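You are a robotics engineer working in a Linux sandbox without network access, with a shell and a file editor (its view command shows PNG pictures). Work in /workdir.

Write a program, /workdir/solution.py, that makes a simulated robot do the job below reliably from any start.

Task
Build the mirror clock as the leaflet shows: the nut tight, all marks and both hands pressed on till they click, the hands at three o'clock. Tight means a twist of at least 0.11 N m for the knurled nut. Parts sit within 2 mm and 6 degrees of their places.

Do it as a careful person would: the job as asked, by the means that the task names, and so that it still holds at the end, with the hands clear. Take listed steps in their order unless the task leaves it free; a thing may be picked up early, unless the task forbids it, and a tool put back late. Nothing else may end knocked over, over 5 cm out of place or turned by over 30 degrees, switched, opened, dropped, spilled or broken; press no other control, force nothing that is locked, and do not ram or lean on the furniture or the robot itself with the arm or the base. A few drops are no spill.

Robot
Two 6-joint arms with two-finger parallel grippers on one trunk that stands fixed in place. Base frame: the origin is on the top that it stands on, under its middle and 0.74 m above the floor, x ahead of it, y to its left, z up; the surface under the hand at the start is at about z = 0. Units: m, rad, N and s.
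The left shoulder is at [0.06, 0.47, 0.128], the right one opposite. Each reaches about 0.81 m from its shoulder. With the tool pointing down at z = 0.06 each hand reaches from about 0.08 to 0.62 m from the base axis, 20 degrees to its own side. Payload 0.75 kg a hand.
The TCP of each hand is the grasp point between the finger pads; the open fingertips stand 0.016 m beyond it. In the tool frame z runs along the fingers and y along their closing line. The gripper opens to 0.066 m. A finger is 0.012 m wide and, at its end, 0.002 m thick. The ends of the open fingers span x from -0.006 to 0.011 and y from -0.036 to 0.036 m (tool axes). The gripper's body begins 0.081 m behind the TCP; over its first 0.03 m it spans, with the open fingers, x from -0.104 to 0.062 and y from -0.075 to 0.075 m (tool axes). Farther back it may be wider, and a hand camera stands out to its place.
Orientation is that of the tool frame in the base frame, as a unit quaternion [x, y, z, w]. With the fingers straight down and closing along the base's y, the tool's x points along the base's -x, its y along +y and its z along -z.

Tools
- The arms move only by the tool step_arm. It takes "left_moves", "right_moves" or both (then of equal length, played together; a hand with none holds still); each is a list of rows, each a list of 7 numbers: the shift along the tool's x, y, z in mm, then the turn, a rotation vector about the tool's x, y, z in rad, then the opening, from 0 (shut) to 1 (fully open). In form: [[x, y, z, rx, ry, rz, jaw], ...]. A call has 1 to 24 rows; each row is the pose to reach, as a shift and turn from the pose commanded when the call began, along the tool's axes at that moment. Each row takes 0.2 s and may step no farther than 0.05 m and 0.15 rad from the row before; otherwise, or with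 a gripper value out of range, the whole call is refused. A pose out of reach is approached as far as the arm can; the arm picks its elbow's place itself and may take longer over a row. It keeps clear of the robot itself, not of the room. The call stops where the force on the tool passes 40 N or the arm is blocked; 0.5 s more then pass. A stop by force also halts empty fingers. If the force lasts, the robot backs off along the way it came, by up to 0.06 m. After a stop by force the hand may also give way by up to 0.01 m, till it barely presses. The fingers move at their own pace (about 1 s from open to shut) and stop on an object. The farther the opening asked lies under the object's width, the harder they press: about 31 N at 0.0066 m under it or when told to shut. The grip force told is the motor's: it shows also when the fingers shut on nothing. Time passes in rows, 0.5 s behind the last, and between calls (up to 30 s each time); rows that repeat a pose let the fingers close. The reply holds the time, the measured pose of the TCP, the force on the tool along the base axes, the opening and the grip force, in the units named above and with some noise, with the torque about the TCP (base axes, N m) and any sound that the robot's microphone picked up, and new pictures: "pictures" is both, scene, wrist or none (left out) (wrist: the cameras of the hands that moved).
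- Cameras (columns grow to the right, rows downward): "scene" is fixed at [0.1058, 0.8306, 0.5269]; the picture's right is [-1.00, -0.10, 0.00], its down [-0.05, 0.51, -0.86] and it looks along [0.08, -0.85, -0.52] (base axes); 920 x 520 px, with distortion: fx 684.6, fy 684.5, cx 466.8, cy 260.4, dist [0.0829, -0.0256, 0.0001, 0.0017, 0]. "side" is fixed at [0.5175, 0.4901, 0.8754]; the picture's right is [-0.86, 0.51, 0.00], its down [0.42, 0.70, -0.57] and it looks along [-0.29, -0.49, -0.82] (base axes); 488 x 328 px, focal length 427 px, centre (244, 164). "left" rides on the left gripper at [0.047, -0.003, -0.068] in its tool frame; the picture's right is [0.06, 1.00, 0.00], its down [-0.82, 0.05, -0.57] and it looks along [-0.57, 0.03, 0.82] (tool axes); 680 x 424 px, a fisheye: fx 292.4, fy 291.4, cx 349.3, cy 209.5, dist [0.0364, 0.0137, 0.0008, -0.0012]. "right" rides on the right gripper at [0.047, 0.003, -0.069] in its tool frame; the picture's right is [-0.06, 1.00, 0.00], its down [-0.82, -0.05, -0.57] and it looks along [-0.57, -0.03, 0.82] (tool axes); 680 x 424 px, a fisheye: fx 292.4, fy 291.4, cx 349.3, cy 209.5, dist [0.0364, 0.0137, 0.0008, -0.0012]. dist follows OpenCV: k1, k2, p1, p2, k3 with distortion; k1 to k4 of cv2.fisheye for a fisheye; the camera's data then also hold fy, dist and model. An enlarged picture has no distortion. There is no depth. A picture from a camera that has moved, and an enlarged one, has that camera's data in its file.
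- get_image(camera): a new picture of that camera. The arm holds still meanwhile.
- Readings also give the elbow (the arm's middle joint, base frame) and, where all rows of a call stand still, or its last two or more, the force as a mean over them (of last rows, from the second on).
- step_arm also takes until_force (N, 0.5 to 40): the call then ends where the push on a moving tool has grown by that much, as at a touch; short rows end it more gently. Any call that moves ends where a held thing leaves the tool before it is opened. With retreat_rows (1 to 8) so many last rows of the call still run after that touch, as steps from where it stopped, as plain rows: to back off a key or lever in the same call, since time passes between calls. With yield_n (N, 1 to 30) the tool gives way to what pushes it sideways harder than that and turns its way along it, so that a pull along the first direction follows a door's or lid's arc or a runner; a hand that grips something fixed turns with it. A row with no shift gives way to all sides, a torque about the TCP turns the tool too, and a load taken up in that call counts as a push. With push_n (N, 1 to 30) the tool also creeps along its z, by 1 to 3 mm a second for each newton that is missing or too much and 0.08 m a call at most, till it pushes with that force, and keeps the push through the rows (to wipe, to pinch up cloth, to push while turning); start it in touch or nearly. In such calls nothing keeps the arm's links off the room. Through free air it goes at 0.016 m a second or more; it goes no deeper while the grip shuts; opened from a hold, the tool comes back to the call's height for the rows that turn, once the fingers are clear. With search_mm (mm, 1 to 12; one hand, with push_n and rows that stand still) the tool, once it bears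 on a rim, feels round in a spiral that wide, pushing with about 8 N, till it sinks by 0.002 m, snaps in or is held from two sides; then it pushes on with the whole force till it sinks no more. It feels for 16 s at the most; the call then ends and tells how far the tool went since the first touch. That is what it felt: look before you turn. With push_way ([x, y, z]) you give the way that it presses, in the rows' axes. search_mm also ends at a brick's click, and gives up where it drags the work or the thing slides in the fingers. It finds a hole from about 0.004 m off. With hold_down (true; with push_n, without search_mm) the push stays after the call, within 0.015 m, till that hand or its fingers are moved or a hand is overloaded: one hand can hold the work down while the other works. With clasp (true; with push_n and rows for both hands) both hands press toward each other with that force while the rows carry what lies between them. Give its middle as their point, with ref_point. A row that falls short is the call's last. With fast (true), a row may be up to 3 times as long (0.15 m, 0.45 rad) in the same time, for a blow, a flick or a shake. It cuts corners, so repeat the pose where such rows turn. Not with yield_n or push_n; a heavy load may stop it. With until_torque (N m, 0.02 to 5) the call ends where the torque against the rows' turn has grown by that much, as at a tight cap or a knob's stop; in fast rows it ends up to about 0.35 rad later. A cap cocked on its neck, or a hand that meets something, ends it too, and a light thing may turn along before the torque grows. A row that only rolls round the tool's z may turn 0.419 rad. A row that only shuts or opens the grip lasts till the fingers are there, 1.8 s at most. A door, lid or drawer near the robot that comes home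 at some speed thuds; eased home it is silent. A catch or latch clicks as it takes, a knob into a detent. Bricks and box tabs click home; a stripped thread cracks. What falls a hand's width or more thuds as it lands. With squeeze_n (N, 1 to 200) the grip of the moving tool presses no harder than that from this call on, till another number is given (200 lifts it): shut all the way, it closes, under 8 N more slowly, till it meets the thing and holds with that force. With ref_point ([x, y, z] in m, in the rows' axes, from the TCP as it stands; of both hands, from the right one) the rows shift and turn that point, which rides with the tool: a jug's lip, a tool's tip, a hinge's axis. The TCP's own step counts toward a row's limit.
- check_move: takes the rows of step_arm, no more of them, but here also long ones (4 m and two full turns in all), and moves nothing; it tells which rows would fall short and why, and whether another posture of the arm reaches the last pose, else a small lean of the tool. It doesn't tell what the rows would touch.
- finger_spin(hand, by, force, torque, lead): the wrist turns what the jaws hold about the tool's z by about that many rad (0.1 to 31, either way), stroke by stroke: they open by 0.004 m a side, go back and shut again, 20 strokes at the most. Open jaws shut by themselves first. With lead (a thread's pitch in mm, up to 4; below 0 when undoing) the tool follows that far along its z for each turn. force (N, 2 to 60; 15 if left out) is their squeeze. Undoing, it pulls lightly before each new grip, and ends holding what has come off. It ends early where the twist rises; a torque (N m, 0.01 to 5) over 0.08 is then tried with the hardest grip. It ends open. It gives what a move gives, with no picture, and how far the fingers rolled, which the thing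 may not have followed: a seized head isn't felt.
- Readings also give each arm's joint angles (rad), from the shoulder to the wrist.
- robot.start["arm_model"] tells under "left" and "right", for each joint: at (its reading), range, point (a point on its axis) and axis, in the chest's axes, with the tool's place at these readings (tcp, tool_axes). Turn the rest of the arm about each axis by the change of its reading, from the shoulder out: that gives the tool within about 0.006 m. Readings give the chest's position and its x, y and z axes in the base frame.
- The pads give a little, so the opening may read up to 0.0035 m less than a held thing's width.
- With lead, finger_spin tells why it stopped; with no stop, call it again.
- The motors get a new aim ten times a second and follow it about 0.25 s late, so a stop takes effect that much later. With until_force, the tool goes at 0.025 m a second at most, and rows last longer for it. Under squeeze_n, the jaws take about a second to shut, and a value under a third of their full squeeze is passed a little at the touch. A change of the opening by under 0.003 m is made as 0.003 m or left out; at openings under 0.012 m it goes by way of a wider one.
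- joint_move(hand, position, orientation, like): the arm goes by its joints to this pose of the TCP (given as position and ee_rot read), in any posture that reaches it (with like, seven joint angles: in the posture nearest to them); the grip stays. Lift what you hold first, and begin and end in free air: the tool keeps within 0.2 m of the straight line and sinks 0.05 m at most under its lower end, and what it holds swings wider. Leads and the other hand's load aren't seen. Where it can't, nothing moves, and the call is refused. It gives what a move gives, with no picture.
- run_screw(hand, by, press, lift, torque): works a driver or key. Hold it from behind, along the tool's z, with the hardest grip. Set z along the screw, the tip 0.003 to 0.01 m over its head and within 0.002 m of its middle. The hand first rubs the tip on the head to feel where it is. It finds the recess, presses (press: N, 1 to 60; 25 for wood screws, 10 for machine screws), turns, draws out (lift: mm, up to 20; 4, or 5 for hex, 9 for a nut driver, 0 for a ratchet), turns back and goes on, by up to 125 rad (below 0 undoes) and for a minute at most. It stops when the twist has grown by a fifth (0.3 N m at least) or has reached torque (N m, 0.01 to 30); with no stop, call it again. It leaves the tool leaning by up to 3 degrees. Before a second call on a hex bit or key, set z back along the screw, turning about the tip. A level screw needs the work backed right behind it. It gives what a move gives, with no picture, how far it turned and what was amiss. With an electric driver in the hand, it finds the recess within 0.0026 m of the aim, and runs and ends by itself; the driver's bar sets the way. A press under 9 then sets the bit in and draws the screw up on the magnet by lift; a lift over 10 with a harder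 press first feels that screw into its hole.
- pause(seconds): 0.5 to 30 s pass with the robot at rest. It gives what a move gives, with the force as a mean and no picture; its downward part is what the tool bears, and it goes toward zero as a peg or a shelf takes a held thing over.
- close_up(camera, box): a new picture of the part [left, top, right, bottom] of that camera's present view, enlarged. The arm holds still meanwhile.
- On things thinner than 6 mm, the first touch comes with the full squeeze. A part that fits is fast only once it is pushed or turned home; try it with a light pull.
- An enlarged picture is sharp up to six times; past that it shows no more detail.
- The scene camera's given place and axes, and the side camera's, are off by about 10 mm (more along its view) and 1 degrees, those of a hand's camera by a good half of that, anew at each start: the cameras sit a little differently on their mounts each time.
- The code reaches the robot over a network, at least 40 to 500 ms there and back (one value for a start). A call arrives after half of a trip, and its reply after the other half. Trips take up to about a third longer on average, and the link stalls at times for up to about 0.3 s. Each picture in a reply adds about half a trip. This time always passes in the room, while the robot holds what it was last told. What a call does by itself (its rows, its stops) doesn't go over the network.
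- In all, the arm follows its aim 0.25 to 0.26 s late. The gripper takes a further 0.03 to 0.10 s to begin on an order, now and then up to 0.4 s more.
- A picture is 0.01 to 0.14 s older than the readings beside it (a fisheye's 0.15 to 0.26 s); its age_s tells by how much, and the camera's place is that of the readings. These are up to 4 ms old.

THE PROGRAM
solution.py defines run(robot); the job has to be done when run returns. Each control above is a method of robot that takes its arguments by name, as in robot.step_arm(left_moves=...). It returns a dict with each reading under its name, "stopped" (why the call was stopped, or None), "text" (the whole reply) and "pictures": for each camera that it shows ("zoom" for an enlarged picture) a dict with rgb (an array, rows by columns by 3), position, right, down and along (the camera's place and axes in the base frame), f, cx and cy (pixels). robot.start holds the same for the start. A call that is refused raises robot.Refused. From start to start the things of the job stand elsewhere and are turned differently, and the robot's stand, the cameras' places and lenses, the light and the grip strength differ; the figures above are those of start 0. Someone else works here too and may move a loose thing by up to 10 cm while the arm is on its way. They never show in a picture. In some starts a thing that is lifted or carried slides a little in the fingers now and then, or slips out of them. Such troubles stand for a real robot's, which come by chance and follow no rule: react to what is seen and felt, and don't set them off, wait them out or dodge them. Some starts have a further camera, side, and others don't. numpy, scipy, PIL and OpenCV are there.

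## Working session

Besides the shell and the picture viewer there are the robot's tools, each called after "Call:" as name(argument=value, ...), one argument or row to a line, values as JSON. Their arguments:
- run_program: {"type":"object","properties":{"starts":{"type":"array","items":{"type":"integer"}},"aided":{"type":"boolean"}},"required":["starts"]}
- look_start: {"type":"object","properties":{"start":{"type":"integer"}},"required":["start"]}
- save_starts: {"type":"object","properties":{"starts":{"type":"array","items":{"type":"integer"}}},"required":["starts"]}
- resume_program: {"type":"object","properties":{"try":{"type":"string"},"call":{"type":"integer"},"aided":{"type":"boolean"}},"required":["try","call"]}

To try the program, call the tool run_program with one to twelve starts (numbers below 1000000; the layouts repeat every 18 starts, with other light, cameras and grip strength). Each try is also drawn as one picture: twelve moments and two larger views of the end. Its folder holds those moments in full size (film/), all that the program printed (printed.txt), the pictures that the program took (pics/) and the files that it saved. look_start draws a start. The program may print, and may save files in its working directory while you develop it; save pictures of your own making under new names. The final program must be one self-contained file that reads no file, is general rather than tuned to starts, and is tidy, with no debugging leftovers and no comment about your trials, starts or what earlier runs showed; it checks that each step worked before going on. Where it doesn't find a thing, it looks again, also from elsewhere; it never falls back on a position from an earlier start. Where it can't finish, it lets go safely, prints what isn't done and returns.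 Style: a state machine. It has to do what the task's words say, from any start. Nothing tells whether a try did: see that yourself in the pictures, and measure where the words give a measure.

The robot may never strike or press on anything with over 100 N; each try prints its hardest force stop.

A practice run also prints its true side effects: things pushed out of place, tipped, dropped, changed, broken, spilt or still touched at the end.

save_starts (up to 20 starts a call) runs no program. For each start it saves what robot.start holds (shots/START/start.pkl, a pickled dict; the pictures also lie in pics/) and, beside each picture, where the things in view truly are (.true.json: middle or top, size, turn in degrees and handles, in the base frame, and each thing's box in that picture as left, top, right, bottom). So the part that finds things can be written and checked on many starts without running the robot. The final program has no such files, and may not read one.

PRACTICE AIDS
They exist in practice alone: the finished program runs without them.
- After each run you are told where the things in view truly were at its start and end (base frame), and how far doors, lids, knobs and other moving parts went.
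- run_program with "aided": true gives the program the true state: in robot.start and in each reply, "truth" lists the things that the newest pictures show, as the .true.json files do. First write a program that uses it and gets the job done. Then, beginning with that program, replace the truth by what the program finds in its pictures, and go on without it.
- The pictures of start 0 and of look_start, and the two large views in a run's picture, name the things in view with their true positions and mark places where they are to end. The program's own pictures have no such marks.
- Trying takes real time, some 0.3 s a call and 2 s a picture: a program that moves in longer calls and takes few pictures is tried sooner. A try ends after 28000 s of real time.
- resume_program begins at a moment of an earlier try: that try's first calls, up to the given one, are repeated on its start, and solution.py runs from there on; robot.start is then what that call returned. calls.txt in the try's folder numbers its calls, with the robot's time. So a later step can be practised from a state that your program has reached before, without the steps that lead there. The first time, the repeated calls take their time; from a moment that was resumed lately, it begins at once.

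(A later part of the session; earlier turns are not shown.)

```bash
cd /workdir; cat src/h_job.py
```

```text
# ---------------------------------------------------------------- the job

SPINDLE_TOP = 0.038
FORCES = (4, 9, 14, 18, 22, 25, 28)  # N, the steps in which a part is pressed home
TIGHT = 0.14  # N m, with a margin over the 0.11 asked
ASKEW, ALLOWED = np.radians([2.5, 6])  # how far off a part may point before it is pressed home, and after
SURVEYS = (((-1.3, 0.38, -0.5), (-1.0, 0.3, 0), (-0.75, 0.22, 0.5), (-0.5, 0.22, -0.5)),  # bearing, span, heading of the left hand
           ((-1.0, 0.3, -0.5), (-1.0, 0.22, -0.5), (-1.0, 0.22, 0.5), (-0.75, 0.3, 0)),
           ((-1.3, 0.22, -0.5), (-1.0, 0.22, 0), (-0.75, 0.3, 0.5), (-0.75, 0.3, -0.5)))
PATIENCE = {'choose': 60, 'look': 40, 'survey': 5, 'screw': 5}  # tries of a state for one part; 12 for the others


class Seat:
    """Where a part belongs, in the dial frame. It comes free `entry` above that, and is let go within `engaged` of it."""

    def __init__(self, kind, place, entry, engaged, hour=None):
        self.kind, self.place, self.entry, self.engaged = kind, place, entry, engaged
        self.name = kind.name + (f' at {hour}' if hour else '')
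        self.clicks = kind.is_mark or kind.is_hand


def leaflet():
    """The seats in the leaflet's order."""
    seats = [Seat(kind, socket_pose(hour) @ pose(rot_z(np.pi / 4), -0.005 * UP), 0.005, 0.0025, hour)
             for kind, hours in ((RED, (12, 3, 6, 9)), (YELLOW, (1, 5, 7, 11)), (GREEN, (2, 4, 8, 10))) for hour in hours]
    return seats + [Seat(kind, pose(rot_z(yaw), z * UP), SPINDLE_TOP - z, engaged) for kind, yaw, z, engaged in (
        (ROSETTE, 0, 0, 0.002), (NUT, 0, 0.010, 0.006), (HOUR_HAND, -np.pi / 2, 0.021, 0.003), (MINUTE_HAND, 0, 0.0315, 0.003))]


def solids(kind, T):
    return [(points, points[:, 2].max()) for points in (apply(T, solid) for solid in kind.solids)]


class Thing:
    """A loose part: at first only a blob that may be of several kinds, and with a pose once it is recognised."""

    def __init__(self, blob):
        self.colour, self.shunned, self.doubts, self.sightings = blob.colour, [], 0, 1
        self.glimpse(blob)

    def glimpse(self, blob):
        self.kinds, self.place, self.outline, self.distance = blob.kinds, blob.place, blob.outline, blob.distance
        self.pose = None

    def know(self, kind, T):
        self.kinds, self.place, self.outline, self.pose = [kind], apply(T, kind.centre), apply(T, kind.corners), T

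    def shapes(self):
        return [(self.outline, self.place[2] + 0.01)] if self.pose is None else solids(self.kinds[0], self.pose)


class Job:
    """The state machine. Each state is a method that does one step and returns the next state."""

    def __init__(self, robot):
        self.robot = robot
        self.arms = [Arm(robot, side) for side in ('left', 'right')]
        self.todo, self.done, self.things, self.faults = leaflet(), [], [], []
        self.dial = self.leaflet_at = None
        self.seat = self.thing = self.held = self.grip_width = self.goal = None
        self.calibrated = self.dial_seen = self.delivered = self.tightened = False
        self.tries = Counter()  # of each state, since the last part was seated

    def run(self):
        state = self.calibrate
        while state:
            self.tries[state.__name__] += 1
            try:
                state = state()
            except (Trouble, self.robot.Refused) as trouble:
                print(f'{self.seat.name if self.seat else "start"}, {state.__name__}: {trouble}')
                state = None if state == self.give_up else self.recover
            if state not in (None, self.give_up) and self.tries[state.__name__] >= PATIENCE.get(state.__name__, 12):
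                state = self.give_up
        left = [seat.name for seat in self.todo] + self.faults
        print('Not done: ' + ', '.join(left) if left else 'The clock is built.')

    # ------------------------------------------------------------ getting about

    def relief(self, without=None):
        shapes = [(ring(0.055, 0, 16), 0.09), (np.r_[ring(0.025, 0, 12), ring(0.025, 0, 12) - [0.1, 0, 0]], TALL)]
        for arm in self.arms:
            shapes += [(ring(radius, 0, 24) + arm.chain.shoulder, top) for radius, top in ((0.1, 0.01), (0.072, 0.07), (0.055, TALL))]
        if self.dial is not None:
            shapes += [(lattice([0.2 + 0.44 * z, 0.5], [-0.23, 0.23], [0]) + self.leaflet_at, z + 0.04) for z in np.arange(0, 0.3, 0.04)]
            shapes += [(ring(radius, 0, 48) + self.dial[:3, 3], self.dial[2, 3] + top)
                       for radius, top in ((DIAL_RADIUS, 0), (0.004, SPINDLE_TOP))]
        for seat in self.done:
            shapes += solids(seat.kind, self.dial @ seat.place)
        for thing in self.things:
            shapes += thing.shapes() if thing is not without else []
        return Relief(shapes)

    def points(self, opening):
        """Points on the gripper and on what it holds, in the hand frame."""
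        if self.held is None:
            return hand_points(max(opening, self.arm.width))
        return np.r_[hand_points(self.arm.width), apply(self.held, self.seat.kind.cloud)]

    def travel(self, goal, opening=None):
        arm = self.arm
        arm.sync()
        arm.go(goal, opening, via=plan_path(arm, self.relief(), goal, self.points(opening or 0)))
        if not near(arm.hand, goal, 0.015, 0.12):
            arm.command, arm.synced = arm.read, False
            raise Trouble(f'the {arm.side} arm did not get there')

    def post(self, bearing, span, z, heading=0.0, lean=0.0):
        """A hand pose given from the working arm's shoulder."""
        turn = pose(rot_z(bearing), self.arm.chain.shoulder * [1, 1, 0])
        return turn @ pose(rot_z(heading) @ rot_y(lean), [span, 0, z])

    def over_dial(self, back, aside, z, heading=0.0, lean=0.0):
        """A hand pose given from the dial's middle, as seen from the working arm's shoulder."""
        chain, middle = self.arm.chain, self.dial[:3, 3]
        span = min(chain.span(middle) - back, 0.51)
        return self.post(chain.bearing(middle) + aside / span, span, z, heading, lean)

    def on_dial(self, place):
        return norm((place - self.dial[:3, 3])[:2]) < DIAL_RADIUS and place[2] > 0.025

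    def park(self):
        place = self.post(0.0, 0.25, 0.17)
        if not near(self.arm.hand, place, 0.03, 0.3):
            self.travel(place)

    def use(self, arm):
        if arm is not self.arm:
            self.park()
            self.arm = arm

    def nearest_arm(self, point):
        return min(self.arms, key=lambda arm: arm.chain.span(point))

    def lift_clear(self):
        """Lifts the hand straight up till it, and what it holds, is clear of all below."""
        arm = self.arm
        rise = self.relief().rise(apply(arm.hand, self.points(0)), Relief.TIGHT)[0]
        arm.rise(float(np.clip(rise + 0.012, 0.02, 0.07)), 0.012)

    def holding(self):
        return self.held is not None and abs(self.arm.width - self.grip_width + 0.0012) < 0.003

    def let_go(self):
        arm = self.arm
        if arm.synced or self.holding():
            arm.bear(arm.hand, 0)
        self.held = None
        arm.grip(arm.width + SPARE)

    # ------------------------------------------------------------ seeing

    def dial_in(self, picture):
        """The dial's pose in the camera's frame and its covariance, or None."""
        to_camera = inv(self.arm.camera(picture))
        seen = None if self.dial is None else fit_dial(picture, to_camera @ self.dial)
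        if seen is None:
            rough = spot_dial(picture, inv(to_camera))
            seen = None if rough is None else fit_dial(picture, to_camera @ rough)
        return seen

    def see_dial(self):
        picture = self.arm.photo()
        seen = self.dial_in(picture)
        self.dial_seen = seen is not None
        if not self.dial_seen:
            raise Trouble('the dial is not in sight')
        self.dial = self.arm.camera(picture) @ seen[0]

    def blobs(self, picture):
        """The blobs in a picture that may be loose parts."""
        camera = self.arm.camera(picture)
        taken = [(seat.kind.colour, apply(self.dial @ seat.place, seat.kind.centre)) for seat in self.done]
        taken += [('yellow', apply(self.dial, z * UP)) for z in (0.01, 0.025)]

        def loose(blob):
            ray = unit(blob.place - camera[:3, 3])
            off_trunk = norm(blob.place[:2]) > (0.12 if blob.colour == 'white' else 0.055)
            ahead, aside, _ = blob.place - self.leaflet_at
            off_leaflet = ahead < (0.205 if abs(aside) < 0.23 else 0.25)
            return (blob.uncut and blob.distance < 0.48 and off_trunk and off_leaflet and blob.place[0] > -0.1
                    and all(colour != blob.colour or norm(np.cross(point - blob.place, ray)) > 0.014 for colour, point in taken))
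        return [blob for blob in find_blobs(picture, camera, self.dial) if loose(blob)]

    def glance(self):
        """Takes a picture and notes the parts in it."""
        blobs = self.blobs(self.arm.photo())
        for blob in blobs:
            known = [thing for thing in self.things if thing.colour == blob.colour and norm(thing.place - blob.place) < 0.022]
            if not known:
                self.things.append(Thing(blob))
                continue
            thing = min(known, key=lambda thing: norm(thing.place - blob.place))
            thing.sightings += 1
            if thing.pose is None and thing.kinds and blob.distance < thing.distance:
                thing.glimpse(blob)
        return blobs

    def measure(self, kind, guesses, leash):
        """The part's pose near one of the guesses, from an enlarged picture, and how well the picture bears it out."""
        arm = self.arm
        picture = arm.zoom(apply(guesses[0], kind.centre), kind.radius + 0.011)
        camera, fitter = arm.camera(picture), Fitter(picture, arm.mount, arm.width)
        best = guesses[0], 0.0
        for guess in guesses:
            def held_by(T):
                T = camera @ T
                return leash(apply(T, kind.middle) - apply(guess, kind.middle), rotvec(T[:3, :3] @ guess[:3, :3].T))
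            T, score = fitter.refine(kind, inv(camera) @ guess, held_by, (0.004, 0.002, 0.0012, 0.0007, 0.0004))
            if score > best[1]:
                best = camera @ T, score
            if score > 0.75:
                break
        return best

    def inspect(self):
        """Measures where the dial is and how the part sits in the fingers."""
        arm, kind = self.arm, self.seat.kind
        if not self.holding():
            raise Trouble('the part is no longer in the hand')
        self.see_dial()
        hand = arm.camera(arm.picture) @ inv(arm.mount)
        give = np.array([0.01, 0.0005, 0.003, 0.02, 0.05, 0.3 if kind.is_hand else 0.05])
        slips = [pose(rot_y(turn), [aside, 0, -drop]) for aside, drop, turn in (
            (0, 0, 0), (0, 0.004, 0), (0, 0, 0.3), (0, 0, -0.3), (0.004, 0, 0), (-0.004, 0, 0))]
        guesses = [hand @ slip @ self.held @ turn for turn in kind.skews for slip in slips]
        part, score = self.measure(kind, guesses, lambda shift, turn: np.r_[shift @ hand[:3, :3], turn @ hand[:3, :3]] / give)
        if score < 0.45:
            raise Trouble('the part is not seen well in the hand')
        self.held = inv(hand) @ part

    def measure_seated(self, heights):
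        """The part's pose relative to its seat, where it sits about one of these heights above that; or None."""
        self.see_dial()
        kind, seat = self.seat.kind, self.dial @ self.seat.place
        give = np.array([0.0001, 0.0001, 0.01, 0.01, 0.01, 1])
        guesses = [lifted(seat, height) @ turn for turn in kind.skews for height in heights]
        part, score = self.measure(kind, guesses, lambda shift, turn: np.r_[shift, turn] / give)
        return inv(seat) @ part if score > 0.5 else None

    def views(self, point, wish=lambda rays: 0):
        """Takes the hand to one view of the point after another, and yields the direction toward the camera in each."""
        arm, used = self.arm, []
        for _ in range(4):
            self.travel(plan_view(arm, self.relief(), point,
                                  lambda rays: wish(rays) + sum(12 * np.exp((rays @ ray - 1) / 0.08) for ray in used)), FULL_OPENING)
            used.append(unit((arm.hand @ arm.mount)[:3, 3] - point))
            yield used[-1]

    # ------------------------------------------------------------ states: finding things

    def calibrate(self):
        """Finds the dial, and from several views of it the true shape of each arm."""
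        calibration = Calibration(self.arms)

        def take_in(picture):
            seen = self.dial_in(picture)
            if seen is not None:
                if calibration.dial is None:
                    rough = self.arm.camera(picture) @ seen[0]
                    calibration.begin(pose(rot_z(yaw_of(rough)), [*rough[:2, 3], DIAL_Z]))
                calibration.add(self.arm, picture, *seen)
                self.dial = calibration.dial
                self.leaflet_at = self.dial[:3, 3] * [1, 1, 0]
        for self.arm in self.arms:
            self.arm.find_mount()
            take_in(self.arm.picture)
        for arm in self.arms[::-1]:
            self.use(arm)
            for bearing in (-1.1, -0.8, -1.4):
                if self.dial is None:
                    self.travel(self.post(bearing * arm.sign, 0.42, 0.22, lean=0.2))
                    take_in(arm.photo())
            if self.dial is None:
                continue
            for view in ((0.06, 0, 0.14), (0.05, 0.04, 0.12, -1.1), (0.14, 0, 0.12, 0, -0.35), (0.05, -0.04, 0.12, 1.1)):
                self.travel(self.over_dial(*view))
                take_in(arm.photo())
        if min(len(views) for views in calibration.views.values()) < 3 or not calibration.agrees():
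            raise Trouble('the views of the dial are too few or do not agree')
        self.calibrated = self.dial_seen = True
        return self.survey

    def survey(self):
        """Both arms look over their sides of the table, each time from other places."""
        self.things = []
        for arm in sorted(self.arms, key=lambda arm: arm is not self.arm):
            self.use(arm)
            for bearing, span, heading in SURVEYS[(self.tries['survey'] - 1) % len(SURVEYS)]:
                self.travel(self.post(bearing * arm.sign, span, 0.2, heading * arm.sign, 0.4), FULL_OPENING)
                self.glance()
        return self.choose

    def choose(self):
        """Takes up the leaflet's next step: a part for it, a seat and an arm."""
        if not self.todo:
            return self.finish
        kind = self.todo[0].kind
        things = ([thing for thing in self.things if kind in thing.kinds]
                  or [thing for thing in self.things if thing.colour == kind.colour and thing.pose is None and not thing.doubts])
        if not things:
< truncated lines 306-312 >
...g.pose, self.relief(thing)
        costs = {arm: plan_grasp(arm, relief, kind, part, self.dial @ self.seat.place, thing.shunned)[2] for arm in self.arms}
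        self.use(min(self.arms, key=lambda arm: min(costs[arm], 500) + (arm is not owner) * (3 if thing.pose is None else 0.5)))
        return self.look

    def look(self):
        """Looks closely at the chosen thing, from further sides while it is unclear what it is or which end is up."""
        arm, thing = self.arm, self.thing
        thing.doubts += 1
        best, missed, sighted = (None, None, 0.0), 0, False

        def end_on(rays):
            return 30 * (np.abs(rays @ best[1][:3, 2]) < 0.45) if best[2] > 0.6 and best[0].is_mark else 0

        def at_thing(blobs):
            return sorted((blob for blob in blobs if blob.colour == thing.colour and norm(blob.place - thing.place) < 0.03),
                          key=lambda blob: norm(blob.place - thing.place))
        for ray in self.views(thing.place, end_on):
            blobs = at_thing(self.glance())
            size = max([0.02, *(blob.length for blob in blobs), *(2 * kind.radius for kind in thing.kinds)])
            picture = arm.zoom(thing.place, size / 2 + 0.012 + 0.015 * missed)
            fitter, blobs = Fitter(picture, arm.mount, arm.width), at_thing(self.blobs(picture))[:1] + blobs[:1]
            sighted |= bool(blobs)
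            for blob in blobs + [thing] * (thing.pose is not None):
                levels = self.dial[2, 3] - np.array([0, 0.005]) if self.on_dial(blob.place) else np.array([MAT_Z, 0])
                kind, part, score = recognise(fitter, arm.camera(picture), blob, levels)
                if kind and kind.is_mark and abs(ray @ part[:3, 2]) < 0.3:
                    score = min(score, 0.61)
                if score > best[2]:
                    best = kind, part, score
                if score > 0.6:
                    break
            missed += best[2] < 0.45
            if best[2] > 0.75 or missed >= min(thing.sightings, 2):
                break
        if best[2] > 0.6:
            thing.know(*best[:2])
            return self.pick if best[0] is self.seat.kind else self.choose
        if not sighted:
            self.things.remove(thing)
            if thing.sightings > 1:
                self.look_round(thing.place)
        elif thing.doubts >= 2:
            thing.kinds = []
        return self.choose

    def look_round(self, point):
        """Looks for parts near a point from above, from two sides."""
        for side in (1, -1):
            wish = unit(rot_z(self.arm.chain.bearing(point)) @ [-0.3, 0.3 * side, 1])
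            with suppress(Trouble):
                self.travel(plan_view(self.arm, self.relief(), point + 0.06 * UP, lambda rays: 40 * (1 - rays @ wish)), FULL_OPENING)
                self.glance()

    # ------------------------------------------------------------ states: moving a part

    def take(self):
        """Closes the fingers on the chosen thing. Tells whether that still lay where it was seen."""
        arm, thing, kind = self.arm, self.thing, self.seat.kind
        for again in (True, False):
            grasp, self.grip_width, _ = plan_grasp(arm, self.relief(thing), kind, thing.pose, self.dial @ self.seat.place,
                                                   thing.shunned)
            if grasp is None:
                raise Trouble('the part is out of reach')
            if not again or near(arm.hand, grasp @ VIEW, 0.02, 0.35):
                break
            self.travel(grasp @ VIEW, FULL_OPENING)
            part, score = self.measure(kind, [thing.pose], lambda shift, turn: np.r_[shift / 0.003, turn / [0.01, 0.01, 0.05]])
            if score < 0.5:
                return False
            thing.know(kind, part)
        thing.shunned.append(grasp)
        held = inv(grasp) @ thing.pose
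        above = grasp @ pose(p=[0, 0, 0.016])
        arm.go(above, self.grip_width + SPARE, via=[grasp @ pose(p=[0, 0, 0.035])], shift=0.015)
        arm.settle(grasp @ pose(p=[0, 0, 0.011]), 0.0015, 0.002)
        arm.correct(arm.miss(grasp), True)
        if arm.miss(grasp)[2] < -0.0055:
            raise Trouble('the fingers do not get down round the part')
        arm.settle(grasp, 0.002, 0.0012, 2)
        if arm.miss(grasp)[2] < -0.002:
            arm.bear(arm.hand, 0)
        arm.grip(0)
        held[[0, 2], 3] += (apply(inv(arm.hand), apply(thing.pose, kind.middle)) - apply(held, kind.middle))[[0, 2]]
        self.held = held
        if not self.holding():
            raise Trouble('the fingers did not close on the part')
        return True

    def pick(self):
        if not self.take():
            return self.look
        self.things = [other for other in self.things if norm(other.place - self.thing.place) > 0.012]
        self.lift_clear()
        return self.carry

    def carry(self):
        """Brings the part over its seat and measures both there, till the plan no longer changes."""
        arm = self.arm
        for rounds in range(4):
            self.goal = plan_seating(arm, self.relief(), self.seat.kind, self.dial @ self.seat.place, self.held)
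            if self.goal is None or self.held[2, 2] < 0.9:
                return self.set_down
            hover = lifted(self.goal, self.seat.entry + 0.011 * (1 + self.tries['find_dial'] % 3))
            if rounds and near(arm.hand, hover, 0.007, 0.1):
                return self.insert
            self.travel(hover)
            self.inspect()
        raise Trouble('the part does not come to rest over its seat')

    def set_down(self):
        """Sets the part on the dial's face, to take it anew in a better way or with the other arm."""
        arm, kind = self.arm, self.seat.kind
        next_arm = self.nearest_arm((self.dial @ self.seat.place)[:3, 3])
        for rounds in range(2):
            spot = plan_spot(arm, self.relief(), kind, self.held, self.dial, next_arm)
            if rounds == 0 or not near(arm.hand, lifted(spot, 0.012), 0.007, 0.1):
                self.travel(lifted(spot, 0.012))
            if rounds == 0:
                with suppress(Trouble):
                    self.inspect()
            if not self.holding():
                raise Trouble('the part is no longer in the hand')
        arm.settle(lifted(spot, 0.004), 0.003, 0.0015, 2)
        for _ in range(5):
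            height = arm.hand[2, 3]
            arm.bear(spot, 2.5)
            if arm.hand[2, 3] > height - 0.0005 and arm.miss(spot)[2] > -0.002:
                break
        self.thing.know(kind, arm.hand @ self.held)
        self.thing.shunned, self.thing.doubts = [], -1
        self.let_go()
        arm.go(arm.hand @ pose(p=[0, 0, 0.03]), shift=0.012)
        self.things.append(self.thing)
        return self.choose

    def height(self):
        return self.arm.hand[2, 3] - self.goal[2, 3]

    def work_down(self):
        """Lowers the held part to where it is engaged, and wiggles it where it catches. Tells whether it got there."""
        arm, catches, caught = self.arm, 0, False
        while self.height() > self.seat.engaged and not arm.clicked:
            before = self.height()
            if caught or before < self.seat.engaged + 0.005 or before > self.seat.entry - 0.001:
                arm.bear(self.goal, 3)
            else:
                arm.correct(arm.miss(lifted(self.goal, before - 0.005)), True)
            caught = self.height() > max(before - 0.0008, self.seat.engaged) and not arm.clicked
            if caught:
                catches += 1
                if catches > 5:
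                    return False
                arm.bear(self.goal, 1)
                if not arm.clicked:
                    arm.wiggle(0.0009 * catches ** 0.75)
        return True

    def push(self, forces):
        """Bears down harder and harder till it clicks."""
        for force in forces:
            if not self.arm.clicked:
                self.arm.bear(self.goal, force)

    def true_up(self):
        """Turns the held part, which is on its seat, to the way that it should point."""
        self.inspect()
        self.goal = self.dial @ self.seat.place @ inv(self.held)
        self.arm.bear(self.goal, 2, rows=5)

    def leave(self):
        """Leaves the held part on its seat."""
        self.let_go()
        self.delivered = True
        self.arm.go(lifted(self.goal, self.height() + self.seat.kind.height + 0.002), shift=0.008)

    def insert(self):
        """Puts the held part into its socket or onto the spindle, and pushes it home as far as the grip allows."""
        arm, seat = self.arm, self.seat
        arm.clicked = False
        arm.settle(lifted(self.goal, seat.entry + 0.004), 0.001, 0.0015)
        arm.correct(arm.miss(lifted(self.goal, seat.entry - 0.001)), False)
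        if not self.work_down() and self.tries['insert'] % 3:
            raise Trouble('the part does not go in')
        if seat.kind.is_hand and not arm.clicked:
            with suppress(Trouble):
                self.true_up()
        on_blade = seat.kind.is_hand and abs(self.held[1, 0]) > 0.7
        self.push(FORCES if on_blade else (6, 9, 12) if seat.clicks else (3,))
        if not self.holding():
            raise Trouble('the part is no longer in the hand')
        self.leave()
        return self.screw if seat.kind is NUT else self.press if seat.kind.is_mark and not arm.clicked else self.check

    def press(self):
        """Presses on the part's top with the fingertips."""
        arm, kind = self.arm, self.seat.kind
        turn = self.goal[:3, :3]
        corner = turn @ [-0.005 * np.clip(turn[2, 0] / 0.05, -1, 1), 0, 0]
        top = apply(self.dial @ self.seat.place, kind.height * UP)
        self.goal = pose(turn, top - corner)
        self.travel(lifted(self.goal, 0.012))
        arm.grip(0.011 if kind.is_mark else 0.008 if kind is HOUR_HAND else 0.001)
        arm.settle(lifted(self.goal, 0.006), 0.0012, 0.002)
        arm.correct(arm.miss(lifted(self.goal, 0.001)), False)
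        self.push(FORCES)
        arm.bear(self.goal, 0)
        arm.go(lifted(self.goal, 0.012), shift=0.008)
        return self.check

    def screw(self):
        """Runs the nut down stroke by stroke, and tightens it with a last slow one."""
        self.use(self.nearest_arm(self.dial[:3, 3]))
        arm, height, snug = self.arm, self.seat.engaged, False

        def grasp(offset):
            place = apply(self.dial @ self.seat.place, (NUT.tips + 0.0005) * UP)
            return pose(rot_z(arm.chain.bearing(place) + 2.6), place) @ pose(p=[-offset, 0, 0])
        for _ in range(18):
            hover = lifted(grasp(0.002), height + 0.013)
            if norm(arm.miss(hover)[:3]) < 0.015:
                arm.roll(2.6 - arm.chain.heading(arm.hand), 0.4)
            self.travel(hover, NUT.width + SPARE)
            nut = self.measure_seated([height, 0.009, 0.001])
            if nut is None:
                return self.check
            snug = nut[2, 3] < 0.0012 and (snug or height - nut[2, 3] < 0.0001)
            height = nut[2, 3]
            self.goal = grasp(0.0005 if snug else 0.002)
            arm.settle(lifted(self.goal, height + 0.005), 0.0015, 0.002)
            arm.settle(lifted(self.goal, height), 0.0012, 0.001)
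            arm.grip(0)
            self.held, self.grip_width = inv(self.goal) @ self.dial @ self.seat.place, NUT.width
            self.work_down()
            arm.bear(self.goal, 4)
            if snug:
                arm.roll(-0.6, 0.027, until_torque=TIGHT)
            else:
                arm.roll(-5.2, 0.22, until_torque=0.07)
            resisted = bool(arm.stopped) and self.holding()
            self.let_go()
            arm.rise(0.012, 0.008)
            arm.sync()
            if snug and resisted:
                self.tightened = True
                return self.check
            snug = resisted
        raise Trouble('the nut does not get tight')

    def check(self):
        """Makes sure that the part is seated: by its click or its tightness, and by sight where that is not enough."""
        arm, seat, kind = self.arm, self.seat, self.seat.kind
        if self.tightened if kind is NUT else kind.is_mark and arm.clicked:
            return self.tick_off
        for _ in self.views(apply(self.dial @ seat.place, 0.008 * UP)):
            part = self.measure_seated(np.linspace(0, seat.entry, 4))
            if part is not None:
                break
        else:
            self.delivered = False
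            raise Trouble('the part is not seen on its seat')
        skew = min(abs(wrap(yaw_of(part @ turn))) for turn in kind.turns)
        if kind is NUT:
            return self.screw
        if seat.clicks and arm.clicked:
            if skew > ALLOWED:
                self.faults.append(f'the {kind.name} is locked {np.degrees(skew):.0f} degrees off')
            return self.tick_off
        if part[2, 3] < seat.engaged + 0.001 and (skew < ASKEW or not kind.is_hand and skew < 0.7 * ALLOWED or kind.is_mark):
            if not seat.clicks:
                return self.tick_off
            if self.tries['press'] < 2 * self.tries['insert']:
                return self.press
        self.thing.know(kind, self.dial @ seat.place @ part)
        self.thing.shunned = []
        self.things.append(self.thing)
        self.delivered = False
        return self.pick

    def tick_off(self):
        self.todo.remove(self.seat)
        self.done.append(self.seat)
        self.goal, self.delivered, self.arm.clicked = None, False, False
        self.tries.clear()
        return self.choose

    # ------------------------------------------------------------ states: trouble and the end

    def recover(self):
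        """Gets the hand clear, and finds out how things stand."""
        arm = self.arm
        if not self.holding():
            if self.held is not None and self.goal is not None and near(arm.hand, self.goal, 0.06, 0.3):
                self.delivered = True
            self.held = None
            arm.grip(arm.width + SPARE)
        place = arm.hand[:3, 3].copy()
        self.lift_clear()
        arm.sync()
        if not self.calibrated:
            return self.calibrate
        if not self.dial_seen:
            return self.find_dial
        if self.holding():
            return self.set_down if self.tries['carry'] % 3 == 0 else self.carry
        if self.delivered:
            return self.check
        place[2] = 0.014
        self.look_round(place)
        return self.choose

    def find_dial(self):
        """Looks for the dial from higher up, each time from another side."""
        back, aside = ((0.05, 0), (0.05, 0.09), (0.05, -0.09), (0.14, 0))[(self.tries['find_dial'] - 1) % 4]
        self.travel(self.over_dial(back, aside, 0.19))
        self.see_dial()
        return self.recover

    def give_up(self):
        if self.holding():
            self.set_down()
        self.lift_clear()
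        self.finish()

    def finish(self):
        self.park()


def run(robot):
    Job(robot).run()
```

```bash
cd /workdir; sed -n 300,316p src/h_job.py; cat src/e_arm.py
```

```text
        if not self.todo:
            return self.finish
        kind = self.todo[0].kind
        things = ([thing for thing in self.things if kind in thing.kinds]
                  or [thing for thing in self.things if thing.colour == kind.colour and thing.pose is None and not thing.doubts])
        if not things:
            return self.survey
        self.thing = thing = min(things, key=lambda thing: thing.doubts + 2 * (thing.sightings < 2) - self.on_dial(thing.place)
                                 + self.arm.chain.span(thing.place))
        owner = self.nearest_arm(thing.place)
        self.seat = min((seat for seat in self.todo if seat.kind is kind), key=lambda seat: sum(
            arm.chain.span((self.dial @ seat.place)[:3, 3]) ** 8 * (1 if arm is owner else -1) for arm in self.arms))
        part, relief = pose(p=thing.place - kind.centre) if thing.pose is None else thing.pose, self.relief(thing)
        costs = {arm: plan_grasp(arm, relief, kind, part, self.dial @ self.seat.place, thing.shunned)[2] for arm in self.arms}
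        self.use(min(self.arms, key=lambda arm: min(costs[arm], 500) + (arm is not owner) * (3 if thing.pose is None else 0.5)))
        return self.look



# ---------------------------------------------------------------- moving an arm

FULL_OPENING = 0.066
ROW_SHIFT, ROW_TURN = 0.045, 0.14
NEAR_FOOT, NEAR_TRUNK = 0.245, 0.15  # within these, the robot may hold the hand off the arm's foot or the trunk
STIFFNESS = np.array([100, 265, 227, 20, 37, 20])  # of the joints, N m per rad


class Trouble(Exception):
    """A step did not work."""


class Arm:
    """One arm. Poses are true poses of the hand frame, except `read` and `command`, which are in the robot's terms."""

    def __init__(self, robot, side):
        self.robot, self.side = robot, side
        self.sign = 1 if side == 'left' else -1
        self.chain = Chain(robot.start, side)
        self.errors = np.zeros(7)
        self.clicked = self.synced = False
        self.take(robot.start)
        self.command, self.opening = self.read, self.width
        self.mounts_read = []
        self.mount = self.seen_mount = self.nominal_mount = inv(self.read) @ Picture(robot.start['pictures'][side]).read
        self.mount_spread = np.diag(np.repeat([0.006, 0.007], 3) ** 2)
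        self.learnt = np.zeros((3, 6))

    def take(self, reply):
        def value(name):
            return np.array(reply[f'{self.side}_{name}'], float)
        self.read = pose(Rotation.from_quat(value('ee_rot')).as_matrix(), value('position')) @ HAND
        self.q = value('joint angles')[JOINTS]
        self.width, self.stopped = float(value('width')), reply.get('stopped')
        self.clicked |= 'snap' in str(reply.get('heard'))
        self.fell_short = 'out of reach' in reply.get('text', '')
        self.picture = None

    def find_mount(self):
        """Finds how the camera truly sits on the hand, where the open fingers show well enough."""
        self.sync()
        if self.width < FULL_OPENING - 0.002:
            self.grip(FULL_OPENING)
        picture = self.photo()
        found = fit_mount(picture, self.nominal_mount, self.width)
        if found is not None:
            self.seen_mount, self.mount_spread = found
            self.mount = self.seen_mount

    def joint_errors(self, q, errors):
        span = np.linalg.norm(self.chain.forward(q)[..., :2, 3] - self.chain.shoulder[:2], axis=-1)
        return errors[:6] + errors[6] * (span - 0.4)[..., None] * np.eye(6)[1]

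    def correction(self, q, errors):
        """The move that takes a pose as read, in posture q, to the true pose."""
        return self.chain.forward(q + self.joint_errors(q, errors)) @ np.linalg.inv(self.chain.forward(q))

    @property
    def hand(self):
        return self.correction(self.q, self.errors) @ self.read

    def camera(self, picture):
        """The true pose of the camera for a picture just taken."""
        return self.correction(self.q, self.errors) @ picture.read @ inv(self.nominal_mount) @ self.mount

    def posture(self, goal):
        """The joint readings at which the hand truly is at the goal, or None where it cannot be."""
        q = self.chain.solve(goal)
        if q is None:
            return None
        q = q - self.joint_errors(q, self.errors)
        return q if (q > self.chain.range[:, 0] + 0.05).all() and (q < self.chain.range[:, 1] - 0.05).all() else None

    def can_take(self, goals, opening):
        """Whether the hand can come down from above through these poses. Near its own body, the robot is asked."""
        postures = [self.posture(T) for T in (lifted(goals[0], 0.03), *goals)]
        if any(q is None for q in postures):
            return False
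        if self.chain.span(goals[-1][:3, 3]) > NEAR_FOOT and norm(goals[-1][:2, 3]) > NEAR_TRUNK:
            return True
        last = [self.chain.forward(q - self.lag(q, np.zeros(6))) for q in postures]
        first = [self.chain.between(self.command, lifted(last[0], 0.1), share) for share in np.linspace(0.2, 1, 5)]
        short = self.robot.check_move(**self.moves(first + last, opening)).get(f'{self.side} hand would fall short', '')
        return all(int(row) <= len(first) for row in re.findall(r'\d+', str(short).split('(')[0]))

    def moves(self, commands, opening):
        before = inv(self.command @ inv(HAND))
        return {self.side + '_moves': [[*map(float, untwist(before @ T @ inv(HAND)) * [1000, 1000, 1000, 1, 1, 1]),
                                        float(min(opening / FULL_OPENING, 1))] for T in commands]}

    def play(self, commands, opening=None, **options):
        """Sends poses, given in the robot's terms, as rows."""
        self.opening = self.opening if opening is None else opening
        for first in range(0, len(commands), 24):
            part = commands[first:first + 24]
            self.take(self.robot.step_arm(**self.moves(part, self.opening), **options))
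            self.command = part[-1]
            self.synced &= not (self.stopped or self.fell_short)
            if self.stopped or (self.fell_short and not near(self.read, self.command, 0.015, 0.06)):
                self.command = self.read
                if self.stopped and 'until_torque' in options:
                    return
                raise Trouble(f'the {self.side} arm was stopped ({self.stopped or "out of reach"})')

    def sync(self):
        """Makes the command known again, as it is not at the start or after a stop."""
        if not self.synced:
            command = self.chain.forward(self.q - self.lag(self.q, np.zeros(6)))
            tool = command @ inv(HAND)
            self.take(self.robot.joint_move(hand=self.side, position=tool[:3, 3].tolist(),
                                            orientation=Rotation.from_matrix(tool[:3, :3]).as_quat().tolist(),
                                            like=np.insert(self.q, 2, 0.0).tolist()))
            self.command, self.synced = command, True

    def grip(self, opening):
        self.play([self.command], opening)

    def photo(self):
        """A picture from the hand's camera. As that lags, the arm rests first. Its place is the hand's finest reading."""
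        if self.picture is None:
            self.take(self.robot.pause(seconds=0.5))
            self.picture = Picture(self.robot.get_image(camera=self.side)['pictures'][self.side])
            self.mounts_read.append(untwist(inv(self.read) @ self.picture.read))
            self.nominal_mount = twist(np.mean(self.mounts_read, 0))
            self.read = self.picture.read @ inv(self.nominal_mount)
        return self.picture

    def zoom(self, point, half):
        """An enlarged picture of what lies within `half` of the point."""
        whole = self.photo()
        point = apply(inv(self.camera(whole)), point)
        reach = min(half * whole.f[0] / norm(point), whole.height / 2 - 2)
        middle = np.clip(whole.project(point), reach + 1, [whole.width - 1 - reach, whole.height - 1 - reach])
        box = [int(x) for x in (*(middle - reach), *(middle + reach))]
        return Picture(self.robot.close_up(camera=self.side, box=box)['pictures']['zoom'], whole)

    def way(self, first, last, shift=ROW_SHIFT):
        """Poses one row apart that lead from one command to another."""
        count = 1
        while True:
            poses = [first] + [self.chain.between(first, last, (k + 1) / count) for k in range(count)]
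            steps = np.array([untwist(HAND @ inv(a) @ b @ inv(HAND)) for a, b in zip(poses, poses[1:])])
            need = max(np.linalg.norm(steps[:, :3], axis=1).max() / shift, np.linalg.norm(steps[:, 3:], axis=1).max() / ROW_TURN)
            if need <= 1:
                return poses[1:]
            count = max(count + 1, int(count * need))

    def lag(self, q, way):
        """How far the joints end from their command in posture q, after a slow move in the given directions."""
        span = self.chain.span(self.chain.forward(q)[:3, 3])
        sag = np.array([0, 0.040 * span, 0.008, 0, 0.001, 0])
        friction = np.array([0.0042, 0.025 * span, 0.008, 0.002, 0.003, 0.0055])
        learnt = np.where(way > 0, self.learnt[0], np.where(way < 0, self.learnt[1], self.learnt[:2].mean(0)))
        return sag - way * friction + learnt

    def go(self, goal, opening=None, via=(), shift=ROW_SHIFT, **options):
        """Moves by way of the given poses to the goal, to within a few millimetres."""
        commands, before = [self.command], self.q
        for T in [*via, goal]:
            q = self.posture(T)
            if q is None:
                raise Trouble('a pose is out of reach')
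            way = np.clip((q - before) / 0.03, -1, 1)
            commands += self.way(commands[-1], self.chain.forward(q - self.lag(q, 0.7 * way)), shift)
            before = q
        self.play(commands[1:], opening, **options)

    def rise(self, height, shift):
        poses = [self.chain.within_reach(lifted(self.hand, z)) for z in sorted({min(height, 0.03), height})]
        if any(self.posture(T) is None for T in poses):
            self.play(self.way(self.command, self.chain.within_reach(lifted(self.command, height)), shift))
        else:
            self.go(poses[-1], via=poses[:-1], shift=shift)

    def step_joints(self, change, rows=2, **options):
        """A small move of the joints, with their friction allowed for."""
        way = np.sign(change) * (np.abs(change) > 0.0004)
        before, now = self.q, self.chain.solve(self.command, self.q)
        expected = self.lag(before + change, way)
        aim = before + change - expected
        aim = np.where(way * (aim - now) < np.abs(change) * np.abs(way), now + change, aim)
        aim = np.where((way == 0) & (np.arange(6) > 2), now, aim)
        poses = list(self.chain.forward(np.linspace(now, aim, rows + 1)[1:]))
        self.play(poses, **options)
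        moved = way * (self.q - before) > 0.002
        for k, direction in enumerate((1, -1)):
            self.learnt[k] += 0.4 * (moved & (way == direction)) * np.clip(self.q - aim - expected, -0.006, 0.006)

    def miss(self, goal, hand=None):
        hand = self.hand if hand is None else hand
        return np.r_[goal[:3, 3] - hand[:3, 3], rotvec(goal[:3, :3] @ hand[:3, :3].T)]

    def correct(self, miss, coarse, **options):
        """One correction. Unless it is coarse, the shoulder and waist stand still and the wrist leans a little."""
        J = self.chain.jacobian(self.q)[1]
        change = np.zeros(6)
        if coarse:
            change = np.linalg.solve(J, miss)
        else:
            free = [2, 3, 4, 5] if abs(miss[2]) > 0.001 else [3, 4, 5]
            weights = np.array([1, 1, 1, 0.003, 0.003, 0.1])
            change[free] = np.linalg.lstsq(weights[:, None] * J[:, free], weights * miss, rcond=None)[0]
        self.step_joints(change, rows=max(2, int(norm(miss[:3]) / 0.008) + 1), **options)

    def settle(self, goal, across, up, attempts=5):
        """Corrects till the hand is that near to the goal, across and in height."""
        for _ in range(attempts):
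            miss = self.miss(goal)
            if norm(miss[:2]) < across and abs(miss[2]) < up and norm(miss[3:]) < 0.03:
                return
            self.correct(miss, norm(miss[:2]) > 0.004 or norm(miss[3:5]) > 0.025)

    def bear(self, goal, force, rows=3, **options):
        """Keeps the hand over the goal, at the height it has, and bears down with about that force."""
        q = self.posture(pose(goal[:3, :3], [*goal[:2, 3], self.hand[2, 3]]))
        if q is None:
            raise Trouble('a pose is out of reach')
        give = -force * self.chain.jacobian(q)[1][2] / STIFFNESS
        aim = q + give - self.lag(q, np.sign(give) * (np.abs(give) > 0.001))
        now = self.chain.solve(self.command, self.q)
        self.play(list(self.chain.forward(np.linspace(now, aim, rows + 1)[1:])), **options)

    def wiggle(self, radius):
        """Circles the fingertips and rocks them about their axis, by the wrist alone."""
        q = self.chain.solve(self.command, self.q)
        turns = 0.9 * np.arange(10)
        sizes = (radius / 0.2 + 0.003) * np.array([0.5, *[1] * 8, 0])
        changes = sizes[:, None] * np.c_[np.zeros((10, 3)), np.cos(turns), np.sin(turns), 3 * np.sin(1.7 * turns)]
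        self.play(list(self.chain.forward(q + changes)))

    def roll(self, angle, step, **options):
        """Turns the hand about its axis by the last joint alone; counterclockwise is above 0."""
        q = self.chain.solve(self.command, self.q)
        angles = np.linspace(0, angle, int(abs(angle) / step) + 2)[1:] * np.sign(self.chain.axes[5, 2])
        self.play(list(self.chain.forward(q + angles[:, None] * np.eye(6)[5])), **options)
```

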